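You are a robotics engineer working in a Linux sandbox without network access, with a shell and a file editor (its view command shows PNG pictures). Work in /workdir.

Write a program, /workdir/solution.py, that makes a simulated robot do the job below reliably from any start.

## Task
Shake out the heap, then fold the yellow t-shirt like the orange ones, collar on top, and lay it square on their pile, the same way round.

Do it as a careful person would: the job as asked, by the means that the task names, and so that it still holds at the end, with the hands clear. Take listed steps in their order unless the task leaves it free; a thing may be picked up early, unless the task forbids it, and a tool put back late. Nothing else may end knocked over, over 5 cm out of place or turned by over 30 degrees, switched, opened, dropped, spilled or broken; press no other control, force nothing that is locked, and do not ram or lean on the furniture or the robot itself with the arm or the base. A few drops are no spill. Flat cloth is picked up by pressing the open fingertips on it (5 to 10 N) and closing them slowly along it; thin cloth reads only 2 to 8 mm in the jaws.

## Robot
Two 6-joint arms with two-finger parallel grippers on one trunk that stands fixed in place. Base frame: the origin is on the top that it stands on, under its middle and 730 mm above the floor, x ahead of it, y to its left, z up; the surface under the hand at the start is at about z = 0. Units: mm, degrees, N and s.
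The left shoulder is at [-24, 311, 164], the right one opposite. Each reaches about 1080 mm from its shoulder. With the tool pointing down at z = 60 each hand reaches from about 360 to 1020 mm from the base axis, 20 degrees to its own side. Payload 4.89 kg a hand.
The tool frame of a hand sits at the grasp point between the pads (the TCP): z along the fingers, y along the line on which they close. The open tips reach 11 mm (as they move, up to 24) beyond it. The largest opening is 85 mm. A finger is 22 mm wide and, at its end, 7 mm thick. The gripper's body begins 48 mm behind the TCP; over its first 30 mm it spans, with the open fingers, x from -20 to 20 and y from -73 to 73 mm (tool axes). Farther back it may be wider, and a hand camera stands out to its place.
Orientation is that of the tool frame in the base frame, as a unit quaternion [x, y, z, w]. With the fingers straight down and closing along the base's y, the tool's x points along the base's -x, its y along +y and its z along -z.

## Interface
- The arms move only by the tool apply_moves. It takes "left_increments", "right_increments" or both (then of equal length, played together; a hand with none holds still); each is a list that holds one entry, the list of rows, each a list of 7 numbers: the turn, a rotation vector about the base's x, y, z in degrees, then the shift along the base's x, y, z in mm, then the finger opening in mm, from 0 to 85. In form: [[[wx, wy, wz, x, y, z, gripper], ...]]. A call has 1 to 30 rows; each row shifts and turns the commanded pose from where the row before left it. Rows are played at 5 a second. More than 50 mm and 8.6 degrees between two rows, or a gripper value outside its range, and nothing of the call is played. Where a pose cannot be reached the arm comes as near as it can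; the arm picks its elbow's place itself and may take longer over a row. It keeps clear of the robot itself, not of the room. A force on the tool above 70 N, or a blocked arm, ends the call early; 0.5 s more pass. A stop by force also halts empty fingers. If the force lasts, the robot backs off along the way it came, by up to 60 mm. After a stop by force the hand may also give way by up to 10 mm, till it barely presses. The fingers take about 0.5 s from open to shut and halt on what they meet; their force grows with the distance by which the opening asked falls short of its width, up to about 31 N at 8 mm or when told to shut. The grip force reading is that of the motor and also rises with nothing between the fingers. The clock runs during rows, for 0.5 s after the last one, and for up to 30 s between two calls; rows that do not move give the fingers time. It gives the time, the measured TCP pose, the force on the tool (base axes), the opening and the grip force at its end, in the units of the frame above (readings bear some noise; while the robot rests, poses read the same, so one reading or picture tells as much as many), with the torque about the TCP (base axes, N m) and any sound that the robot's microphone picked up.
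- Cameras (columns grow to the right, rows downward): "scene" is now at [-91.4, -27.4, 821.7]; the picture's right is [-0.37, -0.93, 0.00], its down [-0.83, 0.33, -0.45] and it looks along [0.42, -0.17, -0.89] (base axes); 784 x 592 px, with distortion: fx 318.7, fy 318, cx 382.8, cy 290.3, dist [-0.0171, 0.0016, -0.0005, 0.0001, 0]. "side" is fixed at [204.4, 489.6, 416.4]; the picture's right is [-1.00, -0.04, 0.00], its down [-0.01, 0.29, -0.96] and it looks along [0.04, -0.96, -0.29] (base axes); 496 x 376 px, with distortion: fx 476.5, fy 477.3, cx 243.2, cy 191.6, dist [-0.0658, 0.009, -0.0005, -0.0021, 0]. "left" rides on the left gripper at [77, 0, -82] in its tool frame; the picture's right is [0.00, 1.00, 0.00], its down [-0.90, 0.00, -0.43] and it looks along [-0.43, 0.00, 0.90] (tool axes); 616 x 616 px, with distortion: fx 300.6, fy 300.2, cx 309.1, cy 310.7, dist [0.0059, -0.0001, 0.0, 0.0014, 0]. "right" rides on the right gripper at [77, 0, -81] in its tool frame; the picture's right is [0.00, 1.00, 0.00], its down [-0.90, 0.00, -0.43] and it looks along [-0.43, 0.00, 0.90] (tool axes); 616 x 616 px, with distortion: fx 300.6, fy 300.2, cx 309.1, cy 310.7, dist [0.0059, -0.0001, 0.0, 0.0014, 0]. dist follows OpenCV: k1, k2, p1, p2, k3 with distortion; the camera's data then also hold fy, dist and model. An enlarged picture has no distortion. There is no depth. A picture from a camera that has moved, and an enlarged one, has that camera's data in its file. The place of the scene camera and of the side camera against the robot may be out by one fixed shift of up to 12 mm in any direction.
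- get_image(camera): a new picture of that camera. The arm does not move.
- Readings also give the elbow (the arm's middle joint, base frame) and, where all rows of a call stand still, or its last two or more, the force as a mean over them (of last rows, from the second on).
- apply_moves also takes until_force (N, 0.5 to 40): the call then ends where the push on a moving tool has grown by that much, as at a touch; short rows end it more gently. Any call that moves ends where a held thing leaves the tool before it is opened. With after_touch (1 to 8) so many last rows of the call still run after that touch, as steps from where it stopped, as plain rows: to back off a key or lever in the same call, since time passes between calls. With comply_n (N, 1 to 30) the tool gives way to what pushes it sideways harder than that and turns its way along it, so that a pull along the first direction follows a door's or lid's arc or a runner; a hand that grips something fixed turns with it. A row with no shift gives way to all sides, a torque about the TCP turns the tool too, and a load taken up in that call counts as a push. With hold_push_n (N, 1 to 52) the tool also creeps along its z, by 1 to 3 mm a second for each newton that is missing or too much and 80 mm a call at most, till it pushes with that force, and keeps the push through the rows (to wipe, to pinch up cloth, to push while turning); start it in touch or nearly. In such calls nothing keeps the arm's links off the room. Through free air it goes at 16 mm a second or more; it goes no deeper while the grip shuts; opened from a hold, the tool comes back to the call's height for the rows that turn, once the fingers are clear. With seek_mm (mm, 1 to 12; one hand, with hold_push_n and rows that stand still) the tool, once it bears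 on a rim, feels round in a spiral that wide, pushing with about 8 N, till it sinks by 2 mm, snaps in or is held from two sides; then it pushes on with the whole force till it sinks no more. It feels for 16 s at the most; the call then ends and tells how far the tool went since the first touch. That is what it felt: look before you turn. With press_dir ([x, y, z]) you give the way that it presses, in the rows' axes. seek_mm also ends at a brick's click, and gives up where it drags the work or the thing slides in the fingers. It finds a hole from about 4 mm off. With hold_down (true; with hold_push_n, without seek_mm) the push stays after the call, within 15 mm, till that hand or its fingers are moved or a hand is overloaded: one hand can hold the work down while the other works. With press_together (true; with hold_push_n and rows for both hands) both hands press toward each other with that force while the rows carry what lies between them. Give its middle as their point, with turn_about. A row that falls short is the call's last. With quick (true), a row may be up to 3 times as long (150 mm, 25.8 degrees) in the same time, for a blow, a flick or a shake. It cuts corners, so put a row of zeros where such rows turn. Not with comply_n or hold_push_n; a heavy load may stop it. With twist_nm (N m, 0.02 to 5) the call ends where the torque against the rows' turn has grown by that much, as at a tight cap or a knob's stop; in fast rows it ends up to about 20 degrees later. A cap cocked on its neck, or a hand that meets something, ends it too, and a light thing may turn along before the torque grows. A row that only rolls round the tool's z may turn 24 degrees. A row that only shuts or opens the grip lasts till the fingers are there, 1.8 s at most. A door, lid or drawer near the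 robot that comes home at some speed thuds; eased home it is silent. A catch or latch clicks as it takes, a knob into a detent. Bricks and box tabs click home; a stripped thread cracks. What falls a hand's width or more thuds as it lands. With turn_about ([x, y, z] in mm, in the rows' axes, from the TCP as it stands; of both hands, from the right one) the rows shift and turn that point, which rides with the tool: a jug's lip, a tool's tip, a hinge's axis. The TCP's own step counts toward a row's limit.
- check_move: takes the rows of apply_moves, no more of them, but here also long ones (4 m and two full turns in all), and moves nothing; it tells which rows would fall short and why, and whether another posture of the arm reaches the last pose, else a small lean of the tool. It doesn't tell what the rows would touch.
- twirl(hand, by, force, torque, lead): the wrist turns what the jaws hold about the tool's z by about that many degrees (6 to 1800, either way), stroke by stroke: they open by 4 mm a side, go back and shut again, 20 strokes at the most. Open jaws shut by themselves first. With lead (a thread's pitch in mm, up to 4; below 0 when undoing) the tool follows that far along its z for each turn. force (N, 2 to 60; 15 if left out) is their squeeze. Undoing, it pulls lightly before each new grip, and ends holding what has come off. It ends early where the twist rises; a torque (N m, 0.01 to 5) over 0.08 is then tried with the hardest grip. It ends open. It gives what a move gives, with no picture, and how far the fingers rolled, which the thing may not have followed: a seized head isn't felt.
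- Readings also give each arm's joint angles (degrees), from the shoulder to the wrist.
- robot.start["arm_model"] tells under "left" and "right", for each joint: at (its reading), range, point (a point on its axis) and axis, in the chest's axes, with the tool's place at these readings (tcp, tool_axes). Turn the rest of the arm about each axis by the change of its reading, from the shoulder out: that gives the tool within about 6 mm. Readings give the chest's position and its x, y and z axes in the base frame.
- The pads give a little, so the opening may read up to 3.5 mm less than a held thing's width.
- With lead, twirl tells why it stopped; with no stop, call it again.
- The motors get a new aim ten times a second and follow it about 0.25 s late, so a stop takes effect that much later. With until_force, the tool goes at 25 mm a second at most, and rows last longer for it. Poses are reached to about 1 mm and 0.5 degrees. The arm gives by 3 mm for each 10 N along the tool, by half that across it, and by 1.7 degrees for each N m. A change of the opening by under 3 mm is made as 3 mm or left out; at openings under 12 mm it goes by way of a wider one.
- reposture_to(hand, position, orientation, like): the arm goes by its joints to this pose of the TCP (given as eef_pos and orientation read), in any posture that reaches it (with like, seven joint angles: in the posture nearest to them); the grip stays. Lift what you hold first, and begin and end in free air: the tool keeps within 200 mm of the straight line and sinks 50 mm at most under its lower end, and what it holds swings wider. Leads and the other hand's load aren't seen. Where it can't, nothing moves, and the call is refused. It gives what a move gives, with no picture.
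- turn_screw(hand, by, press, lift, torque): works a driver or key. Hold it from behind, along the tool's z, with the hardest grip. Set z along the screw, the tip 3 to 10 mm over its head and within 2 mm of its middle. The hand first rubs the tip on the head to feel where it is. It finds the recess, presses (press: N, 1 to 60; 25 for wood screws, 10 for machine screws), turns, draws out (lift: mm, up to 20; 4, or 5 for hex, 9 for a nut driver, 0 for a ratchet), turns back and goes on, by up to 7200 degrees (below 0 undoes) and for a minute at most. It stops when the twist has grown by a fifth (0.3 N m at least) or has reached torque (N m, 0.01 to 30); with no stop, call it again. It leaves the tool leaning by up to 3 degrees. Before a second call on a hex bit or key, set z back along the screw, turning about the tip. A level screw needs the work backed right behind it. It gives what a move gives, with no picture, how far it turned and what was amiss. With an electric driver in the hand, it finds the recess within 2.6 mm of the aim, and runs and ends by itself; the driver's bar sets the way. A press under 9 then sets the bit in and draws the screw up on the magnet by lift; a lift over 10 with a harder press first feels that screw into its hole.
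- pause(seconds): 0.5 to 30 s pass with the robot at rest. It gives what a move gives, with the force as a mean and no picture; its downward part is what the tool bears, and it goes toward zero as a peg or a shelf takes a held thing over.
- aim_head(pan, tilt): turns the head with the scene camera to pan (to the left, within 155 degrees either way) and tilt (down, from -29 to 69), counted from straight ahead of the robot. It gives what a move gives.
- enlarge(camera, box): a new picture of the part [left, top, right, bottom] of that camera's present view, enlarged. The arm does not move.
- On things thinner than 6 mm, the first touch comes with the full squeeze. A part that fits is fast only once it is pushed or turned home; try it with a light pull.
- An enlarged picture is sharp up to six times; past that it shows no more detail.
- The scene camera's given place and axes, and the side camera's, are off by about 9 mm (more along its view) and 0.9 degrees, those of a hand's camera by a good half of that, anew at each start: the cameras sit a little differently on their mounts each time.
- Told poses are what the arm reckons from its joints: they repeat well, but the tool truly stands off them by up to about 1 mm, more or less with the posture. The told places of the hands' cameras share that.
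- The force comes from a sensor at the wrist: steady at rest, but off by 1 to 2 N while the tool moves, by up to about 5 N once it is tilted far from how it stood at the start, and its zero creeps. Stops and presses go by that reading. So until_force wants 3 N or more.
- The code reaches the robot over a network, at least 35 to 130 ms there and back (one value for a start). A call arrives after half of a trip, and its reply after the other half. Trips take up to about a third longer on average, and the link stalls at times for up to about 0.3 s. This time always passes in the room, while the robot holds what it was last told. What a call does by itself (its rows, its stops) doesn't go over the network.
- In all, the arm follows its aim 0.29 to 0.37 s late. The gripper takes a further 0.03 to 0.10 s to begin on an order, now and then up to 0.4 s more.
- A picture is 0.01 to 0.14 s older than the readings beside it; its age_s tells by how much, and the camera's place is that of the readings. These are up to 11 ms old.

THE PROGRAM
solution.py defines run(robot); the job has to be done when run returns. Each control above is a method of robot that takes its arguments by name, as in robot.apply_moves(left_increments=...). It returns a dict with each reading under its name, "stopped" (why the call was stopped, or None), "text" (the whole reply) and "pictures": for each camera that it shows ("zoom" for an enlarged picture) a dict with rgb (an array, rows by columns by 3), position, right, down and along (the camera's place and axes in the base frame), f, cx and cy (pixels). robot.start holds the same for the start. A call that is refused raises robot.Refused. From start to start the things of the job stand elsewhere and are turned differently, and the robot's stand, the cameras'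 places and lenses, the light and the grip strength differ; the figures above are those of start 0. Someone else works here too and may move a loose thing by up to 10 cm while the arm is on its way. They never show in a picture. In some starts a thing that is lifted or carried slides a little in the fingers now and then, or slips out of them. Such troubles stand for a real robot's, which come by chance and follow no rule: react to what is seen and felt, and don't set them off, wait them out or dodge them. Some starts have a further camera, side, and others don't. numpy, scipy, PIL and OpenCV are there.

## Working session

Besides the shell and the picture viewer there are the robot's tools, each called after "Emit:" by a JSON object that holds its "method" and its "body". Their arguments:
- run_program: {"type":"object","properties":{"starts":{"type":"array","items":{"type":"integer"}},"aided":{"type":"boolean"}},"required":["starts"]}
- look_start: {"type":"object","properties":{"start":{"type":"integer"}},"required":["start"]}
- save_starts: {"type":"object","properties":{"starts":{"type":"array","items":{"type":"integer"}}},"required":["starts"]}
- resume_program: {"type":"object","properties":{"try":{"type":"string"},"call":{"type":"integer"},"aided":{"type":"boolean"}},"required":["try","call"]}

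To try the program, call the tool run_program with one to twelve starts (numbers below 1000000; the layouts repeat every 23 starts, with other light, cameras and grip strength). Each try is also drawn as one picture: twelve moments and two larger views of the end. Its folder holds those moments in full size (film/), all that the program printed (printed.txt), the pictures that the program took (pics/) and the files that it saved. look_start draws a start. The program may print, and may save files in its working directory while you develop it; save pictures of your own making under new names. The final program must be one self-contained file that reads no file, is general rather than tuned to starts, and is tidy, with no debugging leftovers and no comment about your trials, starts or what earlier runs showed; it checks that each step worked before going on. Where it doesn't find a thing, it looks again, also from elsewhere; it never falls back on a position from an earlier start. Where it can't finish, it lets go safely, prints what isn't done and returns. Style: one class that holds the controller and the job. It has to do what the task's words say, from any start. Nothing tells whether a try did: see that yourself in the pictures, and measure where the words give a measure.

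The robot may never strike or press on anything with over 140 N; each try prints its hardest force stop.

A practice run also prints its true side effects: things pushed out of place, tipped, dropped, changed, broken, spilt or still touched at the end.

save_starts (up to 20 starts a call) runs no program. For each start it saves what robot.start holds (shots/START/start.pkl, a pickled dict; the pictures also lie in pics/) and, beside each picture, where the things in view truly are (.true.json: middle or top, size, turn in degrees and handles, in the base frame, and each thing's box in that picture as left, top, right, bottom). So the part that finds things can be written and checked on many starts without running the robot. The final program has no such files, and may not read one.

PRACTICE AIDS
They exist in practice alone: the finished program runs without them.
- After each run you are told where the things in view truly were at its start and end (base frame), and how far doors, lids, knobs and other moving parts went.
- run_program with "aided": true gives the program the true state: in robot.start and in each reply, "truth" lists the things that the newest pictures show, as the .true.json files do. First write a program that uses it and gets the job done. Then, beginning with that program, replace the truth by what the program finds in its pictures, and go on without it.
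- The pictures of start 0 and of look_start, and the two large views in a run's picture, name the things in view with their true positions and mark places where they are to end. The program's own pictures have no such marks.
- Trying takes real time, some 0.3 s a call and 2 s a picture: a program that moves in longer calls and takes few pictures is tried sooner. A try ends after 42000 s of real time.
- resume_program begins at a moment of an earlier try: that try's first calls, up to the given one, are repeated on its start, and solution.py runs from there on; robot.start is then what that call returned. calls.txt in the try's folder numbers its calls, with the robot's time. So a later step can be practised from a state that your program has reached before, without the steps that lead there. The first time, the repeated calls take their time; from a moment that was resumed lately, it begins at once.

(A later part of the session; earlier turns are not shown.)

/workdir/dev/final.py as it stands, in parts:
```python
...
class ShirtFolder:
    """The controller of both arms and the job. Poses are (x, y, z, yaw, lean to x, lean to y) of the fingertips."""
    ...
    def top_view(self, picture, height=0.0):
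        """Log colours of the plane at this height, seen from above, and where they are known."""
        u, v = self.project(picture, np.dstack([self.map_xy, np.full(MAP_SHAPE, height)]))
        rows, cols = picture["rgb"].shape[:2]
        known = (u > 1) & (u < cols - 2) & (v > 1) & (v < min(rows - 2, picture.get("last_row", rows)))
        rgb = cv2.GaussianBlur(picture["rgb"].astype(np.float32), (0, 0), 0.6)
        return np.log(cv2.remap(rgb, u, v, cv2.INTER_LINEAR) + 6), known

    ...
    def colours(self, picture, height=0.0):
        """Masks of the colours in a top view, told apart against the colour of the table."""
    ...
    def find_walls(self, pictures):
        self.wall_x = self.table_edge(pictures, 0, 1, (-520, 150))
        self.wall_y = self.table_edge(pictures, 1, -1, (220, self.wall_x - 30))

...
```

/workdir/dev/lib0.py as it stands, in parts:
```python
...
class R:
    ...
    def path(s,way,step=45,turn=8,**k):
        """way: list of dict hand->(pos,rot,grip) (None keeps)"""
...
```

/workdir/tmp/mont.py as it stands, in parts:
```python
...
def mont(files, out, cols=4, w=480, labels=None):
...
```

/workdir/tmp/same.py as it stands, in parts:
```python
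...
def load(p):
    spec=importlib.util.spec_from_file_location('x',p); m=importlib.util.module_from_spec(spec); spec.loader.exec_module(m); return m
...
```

```bash
cd /workdir; cat > tmp/seq4.py <<'E'
import sys,glob,re,json,numpy as np
def T(a): a=np.radians(a); return np.array([[np.cos(a),np.sin(a)],[-np.sin(a),np.cos(a)]])
for d in sorted(glob.glob('runs/021_*')):
    last=None;orange=None;box=None;pile=None;pk=None
    for l in open(d+'/log.txt'):
        s=l.strip()
        if s.startswith('truth'):
            tr=json.loads(s[6:])
            y=[x for x in tr if x['name'].startswith('yellow')]
            if y: last=y[0]
            o=[x for x in tr if 'orange' in x['name'] and x['centre'][2]>30]
            if o: orange=o[0]
        if s.startswith('pile'): pile=s
        if s.startswith('box'):
            if pk:
                c=np.array(orange['centre'][:2]);R=T(orange['yaw']+90)
                C=(np.array(last['corners'])[:,:2]-c)@R.T
                o=np.argsort(np.arctan2(C[:,1],C[:,0])); z=np.array(last['corners'])[o,2]
                print(d[5:],'strip',box[box.index(']')+1:],'\n    ',pk,s[s.index(']')+1:],'\n     true corners',C[o].round().astype(int).tolist(),z.astype(int).tolist(),'centre',((np.array(last['centre'][:2])-c)@R.T).round(),'neck',((np.array(last['neck'][:2])-c)@R.T).round(),'hem',((np.array(last['own_corners'])[:2,:2]-c)@R.T).round().tolist(),'yaw',orange['yaw']+90,pile.split(']')[1].split()[0],'top',last['top_z'])
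                pk=None
            else: box=s
        if s.startswith('packet'): pk=s
E
python3 tmp/seq4.py
```

```text
021_start27 strip  -91.0 [471.87, 185.64] [9.97, 8.69] -4.12 
     packet [[-1.47, 9.77], [10.54, 6.73]] 0  -5.09 [226.0, 205.62] [19.01, 12.12] 8.17 
     true corners [[-119, -79], [89, -119], [109, 89], [-113, 106]] [71, 65, 51, 67] centre [-5.  3.] neck [110. -10.] hem [[112.0, 52.0], [93.0, -58.0]] yaw -2.0 -2.09 top 96.0
021_start27 strip  -87.5 [469.21, 181.08] [11.16, 7.17] -0.28 
     packet [[-3.11, 16.64], [4.76, 5.06]] 0  -9.7 [225.51, 205.94] [10.86, 10.32] -8.83 
     true corners [[-117, -75], [80, -129], [107, 90], [-108, 103]] [63, 66, 61, 79] centre [-8. -3.] neck [108.  -6.] hem [[108.0, 42.0], [92.0, -83.0]] yaw -2.0 -3.2 top 86.0
021_start28 strip  -92.0 [470.33, 189.72] [11.14, 5.91] 2.57 
     packet [[-3.71, -3.91], [12.6, 3.9]] 0  7.86 [228.29, 197.27] [14.07, 7.64] -15.62 
     true corners [[-115, -90], [107, -107], [107, 97], [-114, 89]] [64, 70, 85, 67] centre [-5. -0.] neck [114.  -6.] hem [[107.0, 66.0], [109.0, -55.0]] yaw 8.0 7.86 top 86.0
021_start31 strip  -87.0 [481.46, 195.43] [10.93, 5.48] 1.74 
     packet [[-0.07, 9.73], [2.07, 7.75]] 0  -2.23 [230.17, 209.76] [12.87, 13.14] 9.43 
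     true corners [[-112, -101], [96, -123], [96, 116], [-120, 81]] [58, 57, 53, 78] centre [-9. -6.] neck [111. -10.] hem [[103.0, 63.0], [104.0, -29.0]] yaw -4.0 -3.23 top 90.0
021_start31 strip  -88.0 [475.01, 199.11] [15.55, 9.75] 5.41 
     packet [[-4.39, 13.91], [11.05, 26.0]] 0  -1.59 [231.57, 225.97] [16.5, 18.27] 26.72 
     true corners [[-113, -93], [119, -107], [92, 123], [-113, 97]] [65, 44, 61, 72] centre [-4. -0.] neck [114. -17.] hem [[92.0, 56.0], [126.0, -83.0]] yaw -4.0 -4.09 top 84.0
021_start32 strip  -93.5 [466.79, 190.56] [13.85, 6.2] -1.83 
     packet [[-11.97, 5.61], [19.66, 1.5]] 0  14.33 [237.31, 205.9] [17.81, 11.17] 1.53 
     true corners [[-106, -93], [108, -114], [111, 105], [-105, 93]] [67, 72, 41, 81] centre [ 3. -2.] neck [118.  -5.] hem [[119.0, 45.0], [122.0, -67.0]] yaw 15.0 15.33 top 83.0
021_start33 strip  -91.5 [475.58, 183.99] [10.55, 3.89] 3.45 
     packet [[-6.88, -12.69], [10.74, 4.69]] 0  0.64 [231.81, 195.85] [10.64, 7.54] 5.27 
     true corners [[-111, -87], [106, -100], [105, 105], [-112, 92]] [72, 55, 68, 70] centre [-2.  3.] neck [117.  -2.] hem [[112.0, 44.0], [112.0, -31.0]] yaw 0.0 -0.36 top 85.0
021_start35 strip  -91.0 [469.92, 193.37] [9.67, 4.24] -6.7 
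     packet [[-4.13, -10.13], [11.16, 9.83]] 0  3.64 [232.84, 207.22] [16.03, 6.84] -1.06 
     true corners [[-106, -98], [107, -95], [102, 121], [-115, 94]] [67, 54, 46, 69] centre [-3.  5.] neck [113.  11.] hem [[113.0, 58.0], [110.0, -67.0]] yaw 2.0 2.64 top 87.0
021_start38 strip  -92.0 [471.49, 205.99] [13.08, 2.88] -1.13 
     packet [[-4.64, 12.51], [16.31, -1.43]] 0  1.17 [234.65, 216.63] [16.24, 6.59] -6.09 
     true corners [[-114, -110], [93, -121], [95, 101], [-109, 92]] [56, 68, 58, 83] centre [-2. -2.] neck [117.  -1.] hem [[101.0, 62.0], [99.0, -58.0]] yaw 3.0 3.67 top 90.0
021_start40 strip  -87.5 [472.17, 192.18] [14.1, 6.53] 0.46 
     packet [[-5.4, -6.84], [13.69, 17.05]] 0  -2.84 [231.5, 213.93] [16.07, 7.92] 12.92 
     true corners [[-110, -100], [109, -103], [84, 132], [-114, 89]] [57, 63, 38, 73] centre [-4.  2.] neck [113.  -3.] hem [[102.0, 99.0], [108.0, -46.0]] yaw -6.0 -5.84 top 83.0
021_start41 strip  -88.0 [474.18, 188.61] [11.8, 10.03] -3.99 
     packet [[-6.81, 0.56], [6.75, 16.62]] 0  -3.2 [231.89, 212.56] [13.18, 11.46] 8.06 
     true corners [[-110, -95], [105, -112], [101, 117], [-108, 91]] [61, 54, 65, 77] centre [-0.  3.] neck [116.  -2.] hem [[109.0, 91.0], [113.0, -46.0]] yaw -4.0 -4.2 top 88.0
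021_start41 strip  -87.0 [471.93, 193.02] [10.88, 5.96] -2.19 
     packet [[-4.02, 17.87], [5.69, 6.19]] 0  -6.64 [231.64, 215.34] [11.61, 14.46] 5.0 
     true corners [[-112, -97], [90, -124], [112, 113], [-105, 89]] [67, 57, 56, 83] centre [-6. -5.] neck [113. -15.] hem [[122.0, 83.0], [104.0, -58.0]] yaw -4.0 -4.14 top 92.0
021_start43 strip  -88.0 [472.12, 185.23] [12.18, 4.62] -7.08 
     packet [[-8.92, -2.66], [15.76, 8.46]] 0  4.72 [233.34, 200.56] [12.77, 13.59] 16.23 
     true corners [[-112, -91], [106, -110], [107, 116], [-106, 87]] [68, 52, 46, 75] centre [-2. -2.] neck [122. -11.] hem [[114.0, 68.0], [110.0, -16.0]] yaw 4.0 3.72 top 87.0
021_start46 strip  -92.0 [481.65, 186.39] [10.94, 4.51] 5.55 
     packet [[-0.15, 0.67], [3.82, -7.17]] 0  1.09 [232.05, 193.66] [12.68, 9.94] -1.87 
     true corners [[-121, -83], [101, -115], [103, 101], [-122, 82]] [67, 55, 52, 65] centre [-12.  -2.] neck [109.  -2.] hem [[105.0, 30.0], [109.0, -64.0]] yaw 2.0 2.59 top 82.0
021_start48 strip  -87.5 [479.65, 197.2] [11.55, 5.27] 2.26 
     packet [[-3.18, 10.23], [9.15, 0.57]] 0  2.05 [235.92, 207.65] [14.77, 11.34] 6.72 
     true corners [[-119, -90], [108, -109], [105, 105], [-111, 91]] [71, 44, 57, 75] centre [-6. -5.] neck [112. -13.] hem [[102.0, 51.0], [110.0, -46.0]] yaw 2.0 2.55 top 81.0
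```

```bash
cd /workdir; cat dev/mock.py dev/runmock.py; cat tmp/chain.py; cat tmp/geo.py tmp/mont.py; cat dev/layouts.json | cut -c1-1500
```

```text
"""Rough local stand-in for the robot: PBD single-sheet cloth, flat-shaded pictures. Only for catching bugs."""
import numpy as np, cv2, pickle, json, time, os, math
from scipy.spatial.transform import Rotation as Rot
import sys; sys.path.insert(0,'/workdir/tmp')
from geo import project, ray
HALF=[(0,0),(168,0),(175,286),(216,266),(279,352),(220,400),(156,436),(74,468),(60,481),(0,471)]
POLY=np.array(HALF+[(-a,b) for a,b in HALF[::-1][1:-1]],np.float32)
class Refused(Exception): pass
class Cloth:
    def __init__(s,h=22.):
        from scipy.spatial import Delaunay
        pts=[]
        for a,b in zip(POLY,np.roll(POLY,-1,0)):
            n=max(1,round(np.linalg.norm(b-a)/h)); pts+=[a+(b-a)*i/n for i in range(n)]
        for j,v in enumerate(np.arange(0,500,h*.866)):
            for u in np.arange(-300,300,h)+h/2*(j%2):
                if cv2.pointPolygonTest(POLY,(float(u),float(v)),True)>h*.55: pts.append((u,v))
        s.uv=np.array(pts,float); T=Delaunay(s.uv).simplices
        ar=lambda t:(s.uv[t[1]]-s.uv[t[0]])[0]*(s.uv[t[2]]-s.uv[t[0]])[1]-(s.uv[t[1]]-s.uv[t[0]])[1]*(s.uv[t[2]]-s.uv[t[0]])[0]
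        s.T=np.array([t if ar(t)>0 else t[::-1] for t in T if cv2.pointPolygonTest(POLY,tuple(map(float,s.uv[t].mean(0))),True)>1])
        E={}
        for t in s.T:
            for i in range(3): E.setdefault(tuple(sorted((t[i],t[(i+1)%3]))),[]).append(t[(i+2)%3])
        s.E=np.array(list(E)); s.L=np.linalg.norm(s.uv[s.E[:,0]]-s.uv[s.E[:,1]],axis=1)
        import scipy.sparse as sp
        n=len(s.uv); m=len(s.E)
        s.D=sp.csr_matrix((np.r_[np.ones(m),-np.ones(m)],(np.r_[np.arange(m),np.arange(m)],np.r_[s.E[:,0],s.E[:,1]])),shape=(m,n))
        r=[];c=[];v=[];k=0
        for e,o in E.items():
            if len(o)==2:
                ids=[*e,*o]; w=np.linalg.svd(np.vstack([s.uv[ids].T-s.uv[ids].mean(0)[:,None],np.ones(4)]))[2][-1]
                r+=[k]*4;c+=ids;v+=list(w);k+=1
        B=sp.csr_matrix((v,(r,c)),shape=(k,n)); s.K=(B.T@B).tocsr()
        s.mu=0.7; s.damp=0.975; s.dt=1/100; s.ks=60.; s.kb=0.25; s.pins={}; s.fac={}
        s.key=[int(np.argmin(np.linalg.norm(s.uv-p,axis=1))) for p in [(-168,0),(168,0),(-279,352),(279,352),(0,471)]]
        s.layer=np.zeros(n); s.t=0
    def solver(s,ids):
        import scipy.sparse as sp, scipy.sparse.linalg as sl
        k=tuple(ids)
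        if k not in s.fac:
            d=np.ones(len(s.uv)); d[list(ids)]+=300
            s.fac={k:sl.splu((sp.diags(d)+s.ks*s.D.T@s.D+s.kb*s.K).tocsc())}
        return s.fac[k]
    def step(s,targets,floor,wx,wy):
        s.t+=s.dt; x0=s.x; s.v*=s.damp; s.v[:,2]-=9810*s.dt
        y=x0+s.v*s.dt; ids=[i for h in s.pins for i in s.pins[h][0]]; S=s.solver(ids); x=y.copy(); f=floor(x0)+2
        ext=np.zeros_like(x) if not hasattr(s,'ext') else s.ext
        for it in range(6):
            d=s.D@x; d*=(s.L/np.maximum(np.linalg.norm(d,axis=1),1e-6))[:,None]
            rhs=y+s.ks*(s.D.T@d)+ext
            for h,(I,off) in s.pins.items(): rhs[I]+=300*(targets[h]+off)
            x=S.solve(rhs)
            ext[:,2]=np.maximum(ext[:,2]+(f-x[:,2]),0)
            t=ext[:,:2]-(x-x0)[:,:2]; n=np.linalg.norm(t,axis=1); ext[:,:2]=t*np.minimum(1,s.mu*ext[:,2]/np.maximum(n,1e-9))[:,None]
        s.ext=ext; x[:,0]=np.minimum(x[:,0],wx-2); x[:,1]=np.maximum(x[:,1],wy+2); x[:,2]=np.maximum(x[:,2],f-3)
        s.v=(x-x0)/s.dt; s.x=x; up=x[:,2]>f+12; s.layer[up]=s.t
class Mock:
    Refused=Refused
    def __init__(s,start,out=None,aided=True,seed=0,slips=()):
        s.out=out; s.aided=aided; s.n=0; s.rng=np.random.default_rng(seed+start); s.slips=list(slips)
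        if out: os.makedirs(out,exist_ok=True); os.system(f'rm -f {out}/*.png')
        s.start=pickle.load(open(f'/workdir/shots/{start}/start.pkl','rb')); st=s.start
        s.L=json.load(open('/workdir/dev/layouts.json'))[str(start%23)]
        s.wx,s.wy=s.L['wall']; s.p={};s.R={};s.g={};s.mount={}; s.clock=0.
        for h in('left','right'):
            s.p[h]=np.array(st[h+'_eef_pos']); s.R[h]=Rot.from_quat(st[h+'_orientation']).as_matrix(); s.g[h]=85.
            c=st['pictures'][h]; s.mount[h]={k:s.R[h].T@(c[k]-(s.p[h] if k=='position' else 0)) for k in('position','right','down','along')}
        c=s.c=Cloth(); hc=np.array(s.L['heap']); a=s.rng.uniform(0,6.28)
        q=(c.uv-[0,235])@np.array([[np.cos(a),np.sin(a)],[-np.sin(a),np.cos(a)]])
        c.x=np.c_[q*0.38+hc,45+40*np.sin(q[:,0]/22)*np.cos(q[:,1]/25)]; c.v=np.zeros_like(c.x); s.asleep=True; s.rest=0
        s.F={h:np.zeros(3) for h in s.p}
        if aided: s.start['truth']=s.truth()
    def floor(s,x):
        px,py,a=s.L['pile']; a=np.radians(a); d=x[:,:2]-[px,py]; u=d@[np.cos(a),np.sin(a)]; v=d@[-np.sin(a),np.cos(a)]
        return 47*np.clip(np.minimum(135-abs(u),120-abs(v))/14,0,1)
    def truth(s):
        c=s.c; k=c.x[c.key].round().tolist(); px,py,a=s.L['pile']
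        return [dict(name='yellow t-shirt',centre=c.x.mean(0).round().tolist(),own_corners=k[:4],neck=k[4],lies_open=0.5),dict(name='folded orange t-shirt',centre=[px,py,37],yaw=a-90,size=[215,244,21])]
    def tip(s,h): return s.p[h]+24*s.R[h][:,2]
    def read(s,stopped=None):
        r=dict(stopped=stopped,text='',clock=round(s.clock,1),pictures={})
        for h in s.p:
            r[h+'_eef_pos']=s.p[h].round(1).tolist(); r[h+'_orientation']=Rot.from_matrix(s.R[h]).as_quat().round(3).tolist(); r[h+'_force']=s.F[h].tolist()
            r[h+'_finger_gap']=max(s.g[h],3.5) if h in s.c.pins else s.g[h]; r[h+'_grasp_force']=20. if s.g[h]<1 else 0.
        return r
    def sim(s,T,a=None):
        c=s.c; b={h:s.tip(h) for h in s.p}; a=a or b; n=round(T/c.dt); s.clock+=T
        if c.pins: s.asleep=False; s.rest=0
        if s.asleep: return
        for i in range(n): c.step({h:a[h]+(b[h]-a[h])*(i+1)/n for h in b},s.floor,s.wx,s.wy)
        s.rest+=T
        if s.rest>1.2: s.asleep=True; c.v*=0
    def apply_moves(s,left_increments=None,right_increments=None,quick=False,until_force=None,hold_push_n=None,press_dir=None,**kw):
        rows={h:np.array(r[0],float) for h,r in(('left',left_increments),('right',right_increments)) if r is not None}
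        n={len(r) for r in rows.values()}; k=3 if quick else 1
        assert len(n)==1 and 1<=max(n)<=30 and not(quick and hold_push_n)
        for r in rows.values():
            assert np.isfinite(r).all()
            if np.linalg.norm(r[:,:3],axis=1).max()>8.6*k or np.linalg.norm(r[:,3:6],axis=1).max()>50*k or r[:,6].min()<0 or r[:,6].max()>85: raise Refused('row too long')
        stopped=None; c=s.c
        for i in range(max(n)):
            a={h:s.tip(h) for h in s.p}; T=0.2
            for h,r in rows.items():
                s.p[h]=s.p[h]+r[i,3:6]; R=Rot.from_rotvec(r[i,:3],degrees=True).as_matrix(); s.R[h]=R@s.R[h]
                if h in c.pins: c.pins[h]=(c.pins[h][0],c.pins[h][1]@R.T)
                if hold_push_n: s.p[h][2]-=np.clip(s.tip(h)[2]-s.floor(s.tip(h)[None])[0]-2,0,4)
                if until_force: T=max(T,np.linalg.norm(r[i,3:6])/25)
                if r[i,6]<1 and s.g[h]>=1:
                    t=s.tip(h); d=c.x-t; I=np.where((np.hypot(d[:,0],d[:,1])<21)&(d[:,2]>-(25 if t[2]<100 else 10))&(d[:,2]<60))[0]
                    if len(I): c.pins[h]=(I,d[I]*[1,1,0])
                if r[i,6]>8: c.pins.pop(h,None)
                if not r[i,:6].any() and r[i,6]!=s.g[h]: T=0.5
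                s.g[h]=r[i,6]
            s.sim(T,a)
            if s.slips and s.clock>s.slips[0] and c.pins and c.x[:,2].max()>150:
                s.slips.pop(0); c.pins.pop(list(c.pins)[0]); stopped='the held thing left the tool'; break
            if until_force and len(c.pins)==2:
                (I,o),(J,p)=c.pins['left'],c.pins['right']
                if (np.linalg.norm(c.x[I][:,None]-c.x[J],axis=-1)-np.linalg.norm(c.uv[I][:,None]-c.uv[J],axis=-1)).max()>4: stopped='touch'; break
        s.sim(0.5); s.n+=1
        return s.read(stopped)
    def pause(s,seconds): s.sim(seconds); s.n+=1; return s.read()
    def aim_head(s,pan,tilt): s.sim(1.); s.n+=1; return s.read()
    def check_move(s,**k): return s.read()
    def render(s,cam):
        p=dict(s.start['pictures'][cam])
        if cam in s.p:
            for k,v in s.mount[cam].items(): p[k]=s.R[cam]@v+(s.p[cam] if k=='position' else 0)
        H,W=p['rgb'].shape[:2]; im=np.zeros((H,W,3),np.uint8); im[:]=(150,130,100)
        def poly(P,col,sub=1):
            P=np.array(P,float)
            if sub>1: P=np.vstack([a+(b-a)*np.arange(sub)[:,None]/sub for a,b in zip(P,np.roll(P,-1,0))])
            q=P-p['position']; z=q@p['along']; P=P[z>0.35*np.linalg.norm(q,axis=1)]
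            if len(P)>2: cv2.fillPoly(im,[(project(p,P)*8).astype(np.int32)],col,shift=3)
        for i in range(8):
            for j in range(12):
                x0,y0=s.wx-93.75*i,s.wy+100*j; poly([(x0,y0,0),(x0-94,y0,0),(x0-94,y0+100,0),(x0,y0+100,0)],(125,92,72))
        px,py,a=s.L['pile']; a=np.radians(a); M=np.array([[np.cos(a),np.sin(a)],[-np.sin(a),np.cos(a)]])
        def pp(P,z,col): poly(np.c_[np.array(P)@M+[px,py],np.full(len(P),z)],col,6)
        box=lambda a,b:[(a,b),(a,-b),(-a,-b),(-a,b)]; circ=lambda x,y,r:[(x+r*np.cos(t),y+r*np.sin(t)) for t in np.arange(0,6.28,.4)]
        pp(box(150,125),6,(215,215,215))
        for z in(10,20,30,40): pp(box(115,103),z,(205,125,78))
        pp(circ(-10,0,30),45,(240,238,235)); pp([(-20,0),(-90,55),(-90,-55)],45,(85,112,90))
        for z,r in((0,125),(60,90),(110,40)): poly([(*q,z) for q in circ(s.wx-148,s.wy+993,r)],(70,90,130))
        c=s.c; X=c.x[c.T]; nrm=np.cross(X[:,1]-X[:,0],X[:,2]-X[:,0]); front=((p['position']-X[:,0])*nrm).sum(1)>0
        fl=s.floor(c.x); order=np.argsort(np.maximum((c.x[:,2]-fl)[c.T].mean(1),12)*1e3+c.layer[c.T].mean(1))
        U=(project(p,c.x)*8).astype(np.int32); ok=((c.x-p['position'])@p['along']>30)[c.T].all(1); m=c.uv[c.T].mean(1)
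        for t in order:
            if not ok[t]: continue
            col=(190,160,72)
            if front[t]:
                if np.hypot(m[t,0],m[t,1]-338)<30: col=(240,238,235)
                elif 267<m[t,1]<335-abs(m[t,0])*1.15: col=(85,112,90)
            cv2.fillConvexPoly(im,U[c.T[t]],col,shift=3)
        for h in s.p:
            for k in np.arange(8,260,14):
                for side in(-1,1):
                    q=s.tip(h)-s.R[h][:,2]*(k+(10 if s.g[h]>70 else 0))+s.R[h][:,1]*side*((s.g[h]/2+5) if k<90 else 15); z=(q-p['position'])@p['along']
                    if z>45: cv2.circle(im,tuple(project(p,q).astype(int).tolist()),int(p['f']*(9 if k<100 else 30)/z),(35,34,33),-1)
        p['rgb']=np.clip(im+s.rng.normal(0,2,im.shape),0,255).astype(np.uint8); return p
    def get_image(s,camera):
        p=s.render(camera); s.n+=1; s.clock+=0.1; r=s.read(); r['pictures']={camera:p}
        if s.aided: r['truth']=s.truth()
        if s.out: cv2.imwrite(f'{s.out}/{s.n:03d}_{camera}.png',p['rgb'][:,:,::-1])
        return r
    def enlarge(s,camera,box):
        r=s.get_image(camera); r['pictures']={'zoom':r['pictures'][camera]}; return r
import sys,os,importlib.util,time
sys.path[:0]=['/workdir/dev','/workdir/tmp']
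from mock import Mock
spec=importlib.util.spec_from_file_location('sol',sys.argv[1]); m=importlib.util.module_from_spec(spec); spec.loader.exec_module(m)
for a in sys.argv[2:]:
    s,_,seed=a.partition(':'); out=f'/workdir/tmp/mock{s}'; r=Mock(int(s),out,seed=int(seed or 0)); os.chdir(out)
    if os.path.exists('log.txt'): os.remove('log.txt')
    t=time.time(); print(a,end=' '); m.run(r); print('   real',round(time.time()-t),'clock',round(r.clock))
import numpy as np, math
def rows_of(route, start):
    """route: (ahead,z,speed,rows) -> rows at 5 Hz as the timetable makes them"""
    out=[np.array(start,float)]
    for a,z,sp,n in route:
        g=np.array([a,z],float); d=np.linalg.norm(g-out[-1]); c=max(n,math.ceil(d/(sp*0.2)-0.1),1); s=out[-1].copy()
        out+=[s+(g-s)*(i+1)/c for i in range(c)]
    return np.array(out)
def follow(rows, dt, T=None, tau=0.09, stretch=1.0):
    t=np.arange(0,(T or len(rows)*0.2*stretch+1.0),dt)
    p=np.stack([np.interp(t,np.arange(len(rows))*0.2*stretch,c) for c in rows.T],1)
    from scipy.signal import lfilter
    a=dt/(tau+dt)
    for _ in range(2): p=lfilter([a],[1,a-1],p-p[0],axis=0)+p[0]
    return p
def simulate(hand, L, drag=0.5, mu=0.6, mass=None, N=14, dt=0.004, wall=None, trace=False, quad=0.0, lying=None):
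    """hand: (T,B,2); L,drag,mu: (B,)"""
    T,B,_=hand.shape; L=np.broadcast_to(L,(B,)).astype(np.float32); seg=(L/N)[:,None]
    drag=np.broadcast_to(drag,(B,))[:,None].astype(np.float32); mu=np.broadcast_to(mu,(B,))[:,None].astype(np.float32); quad=np.broadcast_to(quad,(B,))[:,None].astype(np.float32)
    m=np.ones(N+1) if mass is None else np.interp(np.linspace(0,1,N+1),np.linspace(0,1,len(mass)),mass)
    w=(1/m).astype(np.float32); w[0]=0
    x=(hand[0,:,0:1]+0*seg*np.arange(N+1)).astype(np.float32); z=(hand[0,:,1:2]-seg*np.arange(N+1)).astype(np.float32)
    z=np.maximum(z,0)
    if lying is not None: x=(x+np.asarray(lying)[:,None]*seg*np.arange(N+1)).astype(np.float32)
    vx=np.zeros_like(x); vz=np.zeros_like(x); tr=[]
    for t in range(1,T):
        tx=np.gradient(x,axis=1); tz=np.gradient(z,axis=1); n=np.hypot(tx,tz)+1e-6; tx/=n; tz/=n
        vn=-vx*tz+vz*tx; k=np.minimum(quad*np.abs(vn)*dt/1000,0.5)*vn
        vx=vx*(1-drag*dt)+k*tz; vz=vz*(1-drag*dt)-9810*dt-k*tx
        px=x+vx*dt; pz=z+vz*dt; px[:,0]=hand[t,:,0]; pz[:,0]=hand[t,:,1]
        push=np.zeros_like(x)
        for it in range(6):
            for o in (0,1):
                a=slice(o,N,2); b=slice(o+1,N+1,2)
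                dx=px[:,b]-px[:,a]; dz=pz[:,b]-pz[:,a]; d=np.hypot(dx,dz)+1e-6
                c=(d-np.clip(d,0.8*seg,seg))/d/(w[a]+w[b])
                px[:,a]+=w[a]*c*dx; pz[:,a]+=w[a]*c*dz; px[:,b]-=w[b]*c*dx; pz[:,b]-=w[b]*c*dz
            pen=np.maximum(-pz,0); pz+=pen
            s=px-x; px-=np.clip(s,-mu*pen,mu*pen)
            if wall is not None: px=np.minimum(px,wall)
        vx=(px-x)/dt; vz=(pz-z)/dt; x,z=px,pz
        if trace and t%25==0: tr.append((x.copy(),z.copy()))
    return (x,z,tr) if trace else (x,z)
def run(routes,Ls,drags=(0.5,),mus=(0.6,),stretches=(1.0,),quads=(0.0,),**k):
    import itertools
    T=max(len(r) for r in routes)*0.2*max(stretches)+1.0
    combos=list(itertools.product(range(len(routes)),stretches,drags,quads,mus,Ls))
    H={(i,s):follow(routes[i],0.004,T,stretch=s) for i in range(len(routes)) for s in stretches}
    hand=np.stack([H[c[:2]] for c in combos],1).astype(np.float32); c=np.array(combos)
    r=simulate(hand,c[:,5],c[:,2],c[:,4],quad=c[:,3],**k)
    sh=(len(routes),len(stretches),len(drags),len(quads),len(mus),len(Ls),-1)
    return (r[0].reshape(sh),r[1].reshape(sh))+tuple(r[2:])
import numpy as np, cv2, pickle, json
def load_pic(path):
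    d=json.load(open(path.replace('.png','.json')))
    p={k:(np.array(v) if isinstance(v,list) else v) for k,v in d.items()}
    p['rgb']=cv2.imread(path)[:,:,::-1].copy()
    return p
def project(p,P):
    P=np.asarray(P,float)-p['position']
    z=P@p['along']; x=P@p['right']/z; y=P@p['down']/z
    if 'dist' in p:
        k1,k2,p1,p2,k3=p['dist']; r2=x*x+y*y
        g=1+k1*r2+k2*r2*r2+k3*r2**3
        x,y=x*g+2*p1*x*y+p2*(r2+2*x*x), y*g+p1*(r2+2*y*y)+2*p2*x*y
    u=p['f']*x+p['cx']; v=p.get('fy',p['f'])*y+p['cy']
    u=np.where(z>1,u,-1e4)
    return np.stack([u,v],-1)
def ray(p,uv):
    uv=np.asarray(uv,float).reshape(-1,1,2)
    K=np.array([[p['f'],0,p['cx']],[0,p.get('fy',p['f']),p['cy']],[0,0,1]])
    n=cv2.undistortPoints(uv,K,np.array(p.get('dist',np.zeros(5)),float)).reshape(-1,2)
    return n[:,:1]*p['right']+n[:,1:]*p['down']+p['along']
def onplane(p,uv,z=0):
    d=ray(p,uv); t=(z-p['position'][2])/d[:,2]
    return p['position']+d*t[:,None]
def ortho(p,z=0,xr=(-250,750),yr=(-850,750),s=1.5,grid=True):
    xs=np.arange(xr[1],xr[0],-s); ys=np.arange(yr[1],yr[0],-s)
    Y,X=np.meshgrid(ys,xs)
    uv=project(p,np.stack([X,Y,np.full_like(X,z)],-1)).astype(np.float32)
    im=cv2.remap(p['rgb'][:,:,::-1],uv[...,0],uv[...,1],cv2.INTER_LINEAR)
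    if grid:
        o=im.copy()
        for x in range(-1000,1000,100):
            r=int((xr[1]-x)/s); cv2.line(o,(0,r),(im.shape[1],r),(255,255,255),1); cv2.putText(im,str(x),(2,r-2),0,0.4,(0,255,255),1)
        for y in range(-1000,1000,100):
            c=int((yr[1]-y)/s); cv2.line(o,(c,0),(c,im.shape[0]),(255,255,255),1); cv2.putText(im,str(y),(c+2,im.shape[0]-4),0,0.4,(0,255,255),1)
        im=cv2.addWeighted(im,0.8,o,0.2,0)
    return im
import sys, cv2, numpy as np
def mont(files, out, cols=4, w=480, labels=None):
    ims=[]
    for i,f in enumerate(files):
        im=cv2.imread(f) if isinstance(f,str) else f
        h=int(im.shape[0]*w/im.shape[1]); im=cv2.resize(im,(w,h),interpolation=cv2.INTER_AREA)
        cv2.putText(im,str(labels[i]) if labels else (f[-28:] if isinstance(f,str) else str(i)),(4,16),0,0.5,(0,255,255),1)
        ims.append(im)
    H=max(i.shape[0] for i in ims)
    ims=[np.pad(i,((0,H-i.shape[0]),(0,0),(0,0))) for i in ims]
    while len(ims)%cols: ims.append(np.zeros_like(ims[0]))
    cv2.imwrite(out,np.vstack([np.hstack(ims[i:i+cols]) for i in range(0,len(ims),cols)]))
if __name__=='__main__':
    mont(sys.argv[4:],sys.argv[1],int(sys.argv[2]),int(sys.argv[3]))
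{"0": {"wall": [650.0, -660.0], "heap": [283.0, -137.0], "type": "A", "pile": [248.0, 127.0, 2.0]}, "1": {"wall": [500.0, -710.0], "heap": [113.0, -169.0], "type": "B", "pile": [65, 215, -2]}, "2": {"wall": [650.0, -660.0], "heap": [263.0, -119.0], "type": "B", "pile": [274.0, 109.0, 2.0]}, "3": {"wall": [650.0, -660.0], "heap": [263.0, -119.0], "type": "B", "pile": [232.0, 190.0, 0.0]}, "4": {"wall": [500.0, -710.0], "heap": [113.0, -169.0], "type": "B", "pile": [60, 200, 0]}, "5": {"wall": [650.0, -660.0], "heap": [283.0, -137.0], "type": "A", "pile": [241.0, 142.0, 8.0]}, "6": {"wall": [650.0, -660.0], "heap": [283.0, -137.0], "type": "A", "pile": [193, 220, 0]}, "7": {"wall": [650.0, -660.0], "heap": [263.0, -119.0], "type": "B", "pile": [207, 169, 3]}, "8": {"wall": [650.0, -660.0], "heap": [263.0, -119.0], "type": "B", "pile": [230.0, 216.0, -4.0]}, "9": {"wall": [650.0, -660.0], "heap": [283.0, -137.0], "type": "A", "pile": [226, 205, 15]}, "10": {"wall": [650.0, -660.0], "heap": [283.0, -137.0], "type": "A", "pile": [244.0, 128.0, 0.0]}, "11": {"wall": [600.0, -710.0], "heap": [233.0, -187.0], "type": "A", "pile": [135, 210, 3]}, "12": {"wall": [650.0, -660.0], "heap": [283.0, -137.0], "type": "A", "pile": [237, 152, 2]}, "13": {"wall": [600.0, -610.0], "heap": [233.0, -87.0], "type": "A", "pile": [160, 215, 3]}, "14": {"wall": [650.0, -660.0], "heap": [283.0, -137.0], "type": "A", "pile": [267.0, 136.0, -1.0]}, "15": {"wall": [650.0, -660.0], "heap": [283.0, -137.0],
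```

```bash
cd /workdir; cat dev/e7.py dev/e8.py dev/e10.py dev/e11.py | cut -c1-200; grep -n -i "inset" dev/job_0*.py dev/head*.py | cut -c1-200
```

```text
class Exp(Logged):
    def pic(self,c):
        try: return self.call('get_image',camera=c)['pictures'][c]
        except Exception: pass
    def views(self):
        for c in ('scene','side'): self.pic(c)
    def hanging(self): self.views()
    def locate_pile(self):
        super().locate_pile(); self.note('pile',*self.pile)
def run(robot):
    import os
    st=robot.start; keys=list(st)
    st.setdefault('chest position',[0.,0.,164.])
    if 'arm_model' not in st: st['arm_model']={'left':{'point':[[60.,420.,0.]]},'right':{'point':[[60.,-420.,0.]]}}
    f=Exp(robot); f.wall_x,f.wall_y=WALLS; f.sides_folded=True; f.box_tolerance=200.
    f.note('KEYS',keys,time.time(),os.getcwd(),os.path.exists('/workdir/dev/e7.py'),f.shoulder)
    for k,v in VARIANT.items(): setattr(f,k,v)
    try:
        f.locate_pile(); f.stack(f.find_strip(*f.search('right',f.find_shirt))); f.go_and_look(); f.pic('left'); f.pic('right')
    except Exception as e:
        f.note(traceback.format_exc()); print('FAIL',f.state.get('clock'),repr(e)[:100])
    f.views(); f.note('END',time.time())
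WALLS=(646.,-656.)
VARIANT={}

class Enough(Exception): pass
class Exp(Logged):
    def pic(self,c): return self.call('get_image',camera=c)['pictures'][c]
    def views(self):
        self.pic('scene')
        if 'side' in self.robot.start['pictures']: self.pic('side')
    def shake_out(self,*a):
        if self.state['clock']>145: raise Enough()
        super().shake_out(*a)
    def lay_out(self,*a):
        if self.state['clock']>180: raise Enough()
        super().lay_out(*a)
    def carry(self,path,tilts=None):
        super().carry(path,tilts)
        if tilts: self.views()
    def fold_sides(self,hold):
        super().fold_sides(hold); self.views()
    def set_down(self):
        self.views(); super().set_down()
def run(robot):
    f=Exp(robot); sid=start_id(robot.start); f.note('START',sid,VARIANTS.get(sid))
    for k,v in VARIANTS.get(sid,{}).items(): setattr(f,k,v)
    try:
        f.call('aim_head',pan=0,tilt=60)
        f.run(); print('end',f.state['clock'])
    except Exception as e:
        f.note(traceback.format_exc()); print('FAIL',f.state.get('clock'),repr(e)[:100])
    f.views()
    json.dump(f.plans,open('plans.json','w')); f.plans.clear()
VARIANTS={2:dict(taper=15.),5:dict(inward=0.),6:dict(taper=15.,inward=10.),20:dict(waist_inset=30.),17:dict(taper=15.,inward=0.),11:dict(taper=15.),4:dict(taper=15.)}

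class Enough(Exception): pass
class Exp(Logged):
    misses=0
    def pic(self,c): return self.call('get_image',camera=c)['pictures'][c]
    def views(self):
        self.pic('scene')
        if 'side' in self.robot.start['pictures']: self.pic('side')
    def shake_out(self,*a):
        if self.state['clock']>125: raise Enough()
        super().shake_out(*a)
    def pinch(self,*a,**k):
        try: super().pinch(*a,**k)
        except Trouble as t:
            if 'holds no' in str(t):
                self.misses+=1
                if self.misses>=2: self.slow_pinch=True; self.note('SLOW')
            raise
    def lay_by_side(self,*a):
        if self.state['clock']>170: raise Enough()
        super().lay_by_side(*a)
    def hang(self,*a):
        r=super().hang(*a); self.pic('scene'); return r
    def carry(self,path,tilts=None):
        super().carry(path,tilts)
        if tilts: self.views()
    def set_down(self):
        self.views(); super().set_down()
def run(robot):
    f=Exp(robot); sid=start_id(robot.start); f.note('START',sid,VARIANTS.get(sid))
    for k,v in VARIANTS.get(sid,{}).items(): setattr(f,k,v)
    try:
        f.call('aim_head',pan=-15,tilt=55)
        f.run(); print('end',f.state['clock'])
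    except Exception as e:
        f.note(traceback.format_exc()); print('FAIL',f.state.get('clock'),repr(e)[:100])
    json.dump(f.plans,open('plans.json','w')); f.plans.clear()
VARIANTS={k:dict(upper_hold=False) for k in (0,5,17,11,19,4)}

class Enough(Exception): pass
class Exp(Logged):
    redo_until=190.
    def pic(self,c): return self.call('get_image',camera=c)['pictures'][c]
    def views(self):
        self.pic('scene')
        if 'side' in self.robot.start['pictures']: self.pic('side')
    def shake_out(self,*a):
        if self.state['clock']>215: raise Enough()
        super().shake_out(*a)
    def spread(self,*a):
        if self.state['clock']>290: raise Enough()
        super().spread(*a)
    def hang(self,m,h):
        r=super().hang(m,h)
        if h!=560: self.pic('scene')
        return r
    def carry(self,path,tilts=None):
        super().carry(path,tilts)
        if tilts: self.views()
    def set_down(self):
        self.views(); super().set_down()
def run(robot):
    f=Exp(robot)
    try:
        f.run(); print('end',f.state['clock'])
    except Exception as e:
        f.note(traceback.format_exc()); print('FAIL',f.state.get('clock'),repr(e)[:100])
    json.dump(f.plans,open('plans.json','w')); f.plans.clear()
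dev/job_010.py:98:        return Grasp(tip - INSET * out, (heading(out) + 90, heading(out)), turn)
dev/job_010.py:192:            shoulder = self.edge_point(mask, shoulder, axes[1]) - self.edge_inset * axes[1]
dev/job_010.py:195:                hem = self.edge_point(mask, origin + side * half * axes[0], -axes[1]) + self.edge_inset * axes[1]
dev/job_010.py:247:        grasps = {hand: Grasp(waist + side * (width / 2 - self.waist_inset) * direction(collar + 90), (collar,), turn)
dev/job_014.py:97:        return Grasp(tip - INSET * out, closing_along(heading(out) + 90, heading(out)), turn)
dev/job_014.py:191:            shoulder = self.edge_point(mask, shoulder, axes[1]) - self.edge_inset * axes[1]
dev/job_014.py:194:                hem = self.edge_point(mask, origin + side * half * axes[0], -axes[1]) + self.edge_inset * axes[1]
dev/job_014.py:245:        ahead, drop, half = direction(angle), length / 2 - pleat, width / 2 - self.waist_inset
dev/job_017.py:128:        return Grasp(tip - INSET * out, closing_along(heading(out) + 90, heading(out)))
dev/job_017.py:318:        span = max(width - 2 * self.waist_inset, 100.0)
dev/job_018.py:128:        return Grasp(tip - INSET * out, closing_along(*(heading(out) + 90 + skew for skew in (0, -25, 25, -50, 50, 90))), out)
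dev/job_018.py:358:        span = max(width - 2 * self.waist_inset, 100.0)
dev/job_019.py:129:        return Grasp(tip - INSET * out, closing_along(*(heading(out) + 90 + skew for skew in (0, -25, 25, -50, 50, 90))), out)
dev/job_019.py:357:        span = max(width - 2 * self.waist_inset, 100.0)
dev/job_020.py:129:        return Grasp(tip - INSET * out, closing_along(*(heading(out) + 90 + skew for skew in (0, -25, 25, -50, 50, 90))), out)
dev/job_020.py:380:        span = max(width - 2 * WAIST_INSET, 100.0)
dev/head.py:34:INSET = 18.0                        # a pinch lies this far inside a corner
dev/head.py:39:WAIST_INSET = 42.0                  # the pinches at the waist lie this far inside the folded sides
dev/head_019.py:33:INSET = 18.0                        # a pinch lies this far inside a corner
dev/head_020.py:34:INSET = 18.0                        # a pinch lies this far inside a corner
dev/head_020.py:39:WAIST_INSET = 42.0                  # the pinches at the waist lie this far inside the folded sides
```

Emit:
{"method": "save_starts", "body": {"starts": [12033,2050,6085,1013,5071]}}

```text
shots/12033: start.pkl, pics/000_scene.true.json, pics/000_right.true.json, pics/000_left.true.json, pics/000_side.true.json
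shots/2050: start.pkl, pics/000_scene.true.json, pics/000_right.true.json, pics/000_left.true.json, pics/000_side.true.json
shots/6085: start.pkl, pics/000_scene.true.json, pics/000_right.true.json, pics/000_left.true.json, pics/000_side.true.json
shots/1013: start.pkl, pics/000_scene.true.json, pics/000_right.true.json, pics/000_left.true.json, pics/000_side.true.json
shots/5071: start.pkl, pics/000_scene.true.json, pics/000_right.true.json, pics/000_left.true.json, pics/000_side.true.json
```

```bash
cd /workdir; cat > tmp/s0.py <<'E'
import sys,pickle,importlib.util,numpy as np,cv2
sys.path[:0]=['/workdir/tmp']
from mont import mont
spec=importlib.util.spec_from_file_location('sol','/workdir/dev/final.py'); m=importlib.util.module_from_spec(spec); spec.loader.exec_module(m)
class R:
    def __init__(s,k): s.start=pickle.load(open(f'/workdir/shots/{k}/start.pkl','rb'))
ims=[];lab=[]
for k in sys.argv[1:]:
    r=R(k); f=m.ShirtFolder(r); P=r.start['pictures']
    try: f.find_walls([P[h] for h in m.HANDS]); print(k,f.wall_x,f.wall_y,f.shoulder)
    except Exception as e: print(k,e)
    for h in ('left','right'):
        ims.append(P[h]['rgb'][:,:,::-1].copy()); lab.append(k+h)
        try:
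            c=f.colours(P[h],20.); v=np.exp(f.top_view(P[h],20.)[0])[:,:,::-1].clip(0,255).astype(np.uint8).copy()
            e=cv2.morphologyEx(c['yellow'].astype(np.uint8),cv2.MORPH_GRADIENT,np.ones((2,2)))>0; v[e]=(255,0,255)
            ims.append(v[80:480,200:700]); lab.append('')
        except Exception as e: ims.append(np.zeros((400,500,3),np.uint8)); lab.append(str(e))
mont(ims,'/workdir/tmp/m1.png',4,450,lab)
E
python3 tmp/s0.py 12033 2050 1013
```

```text
12033 494.47925020067885 -712.5938251472379 {'left': array([ 59.9, 420. , 164.1]), 'right': array([  59.9, -420. ,  164.1])}
2050 645.0219802304779 -651.7787950176539 {'left': array([ 60.1, 420.1, 163.7]), 'right': array([  60.1, -419.9,  163.7])}
1013 492.9191914791933 -711.6115093438585 {'left': array([ 60. , 420.1, 164.1]), 'right': array([  60. , -419.9,  164.1])}
```

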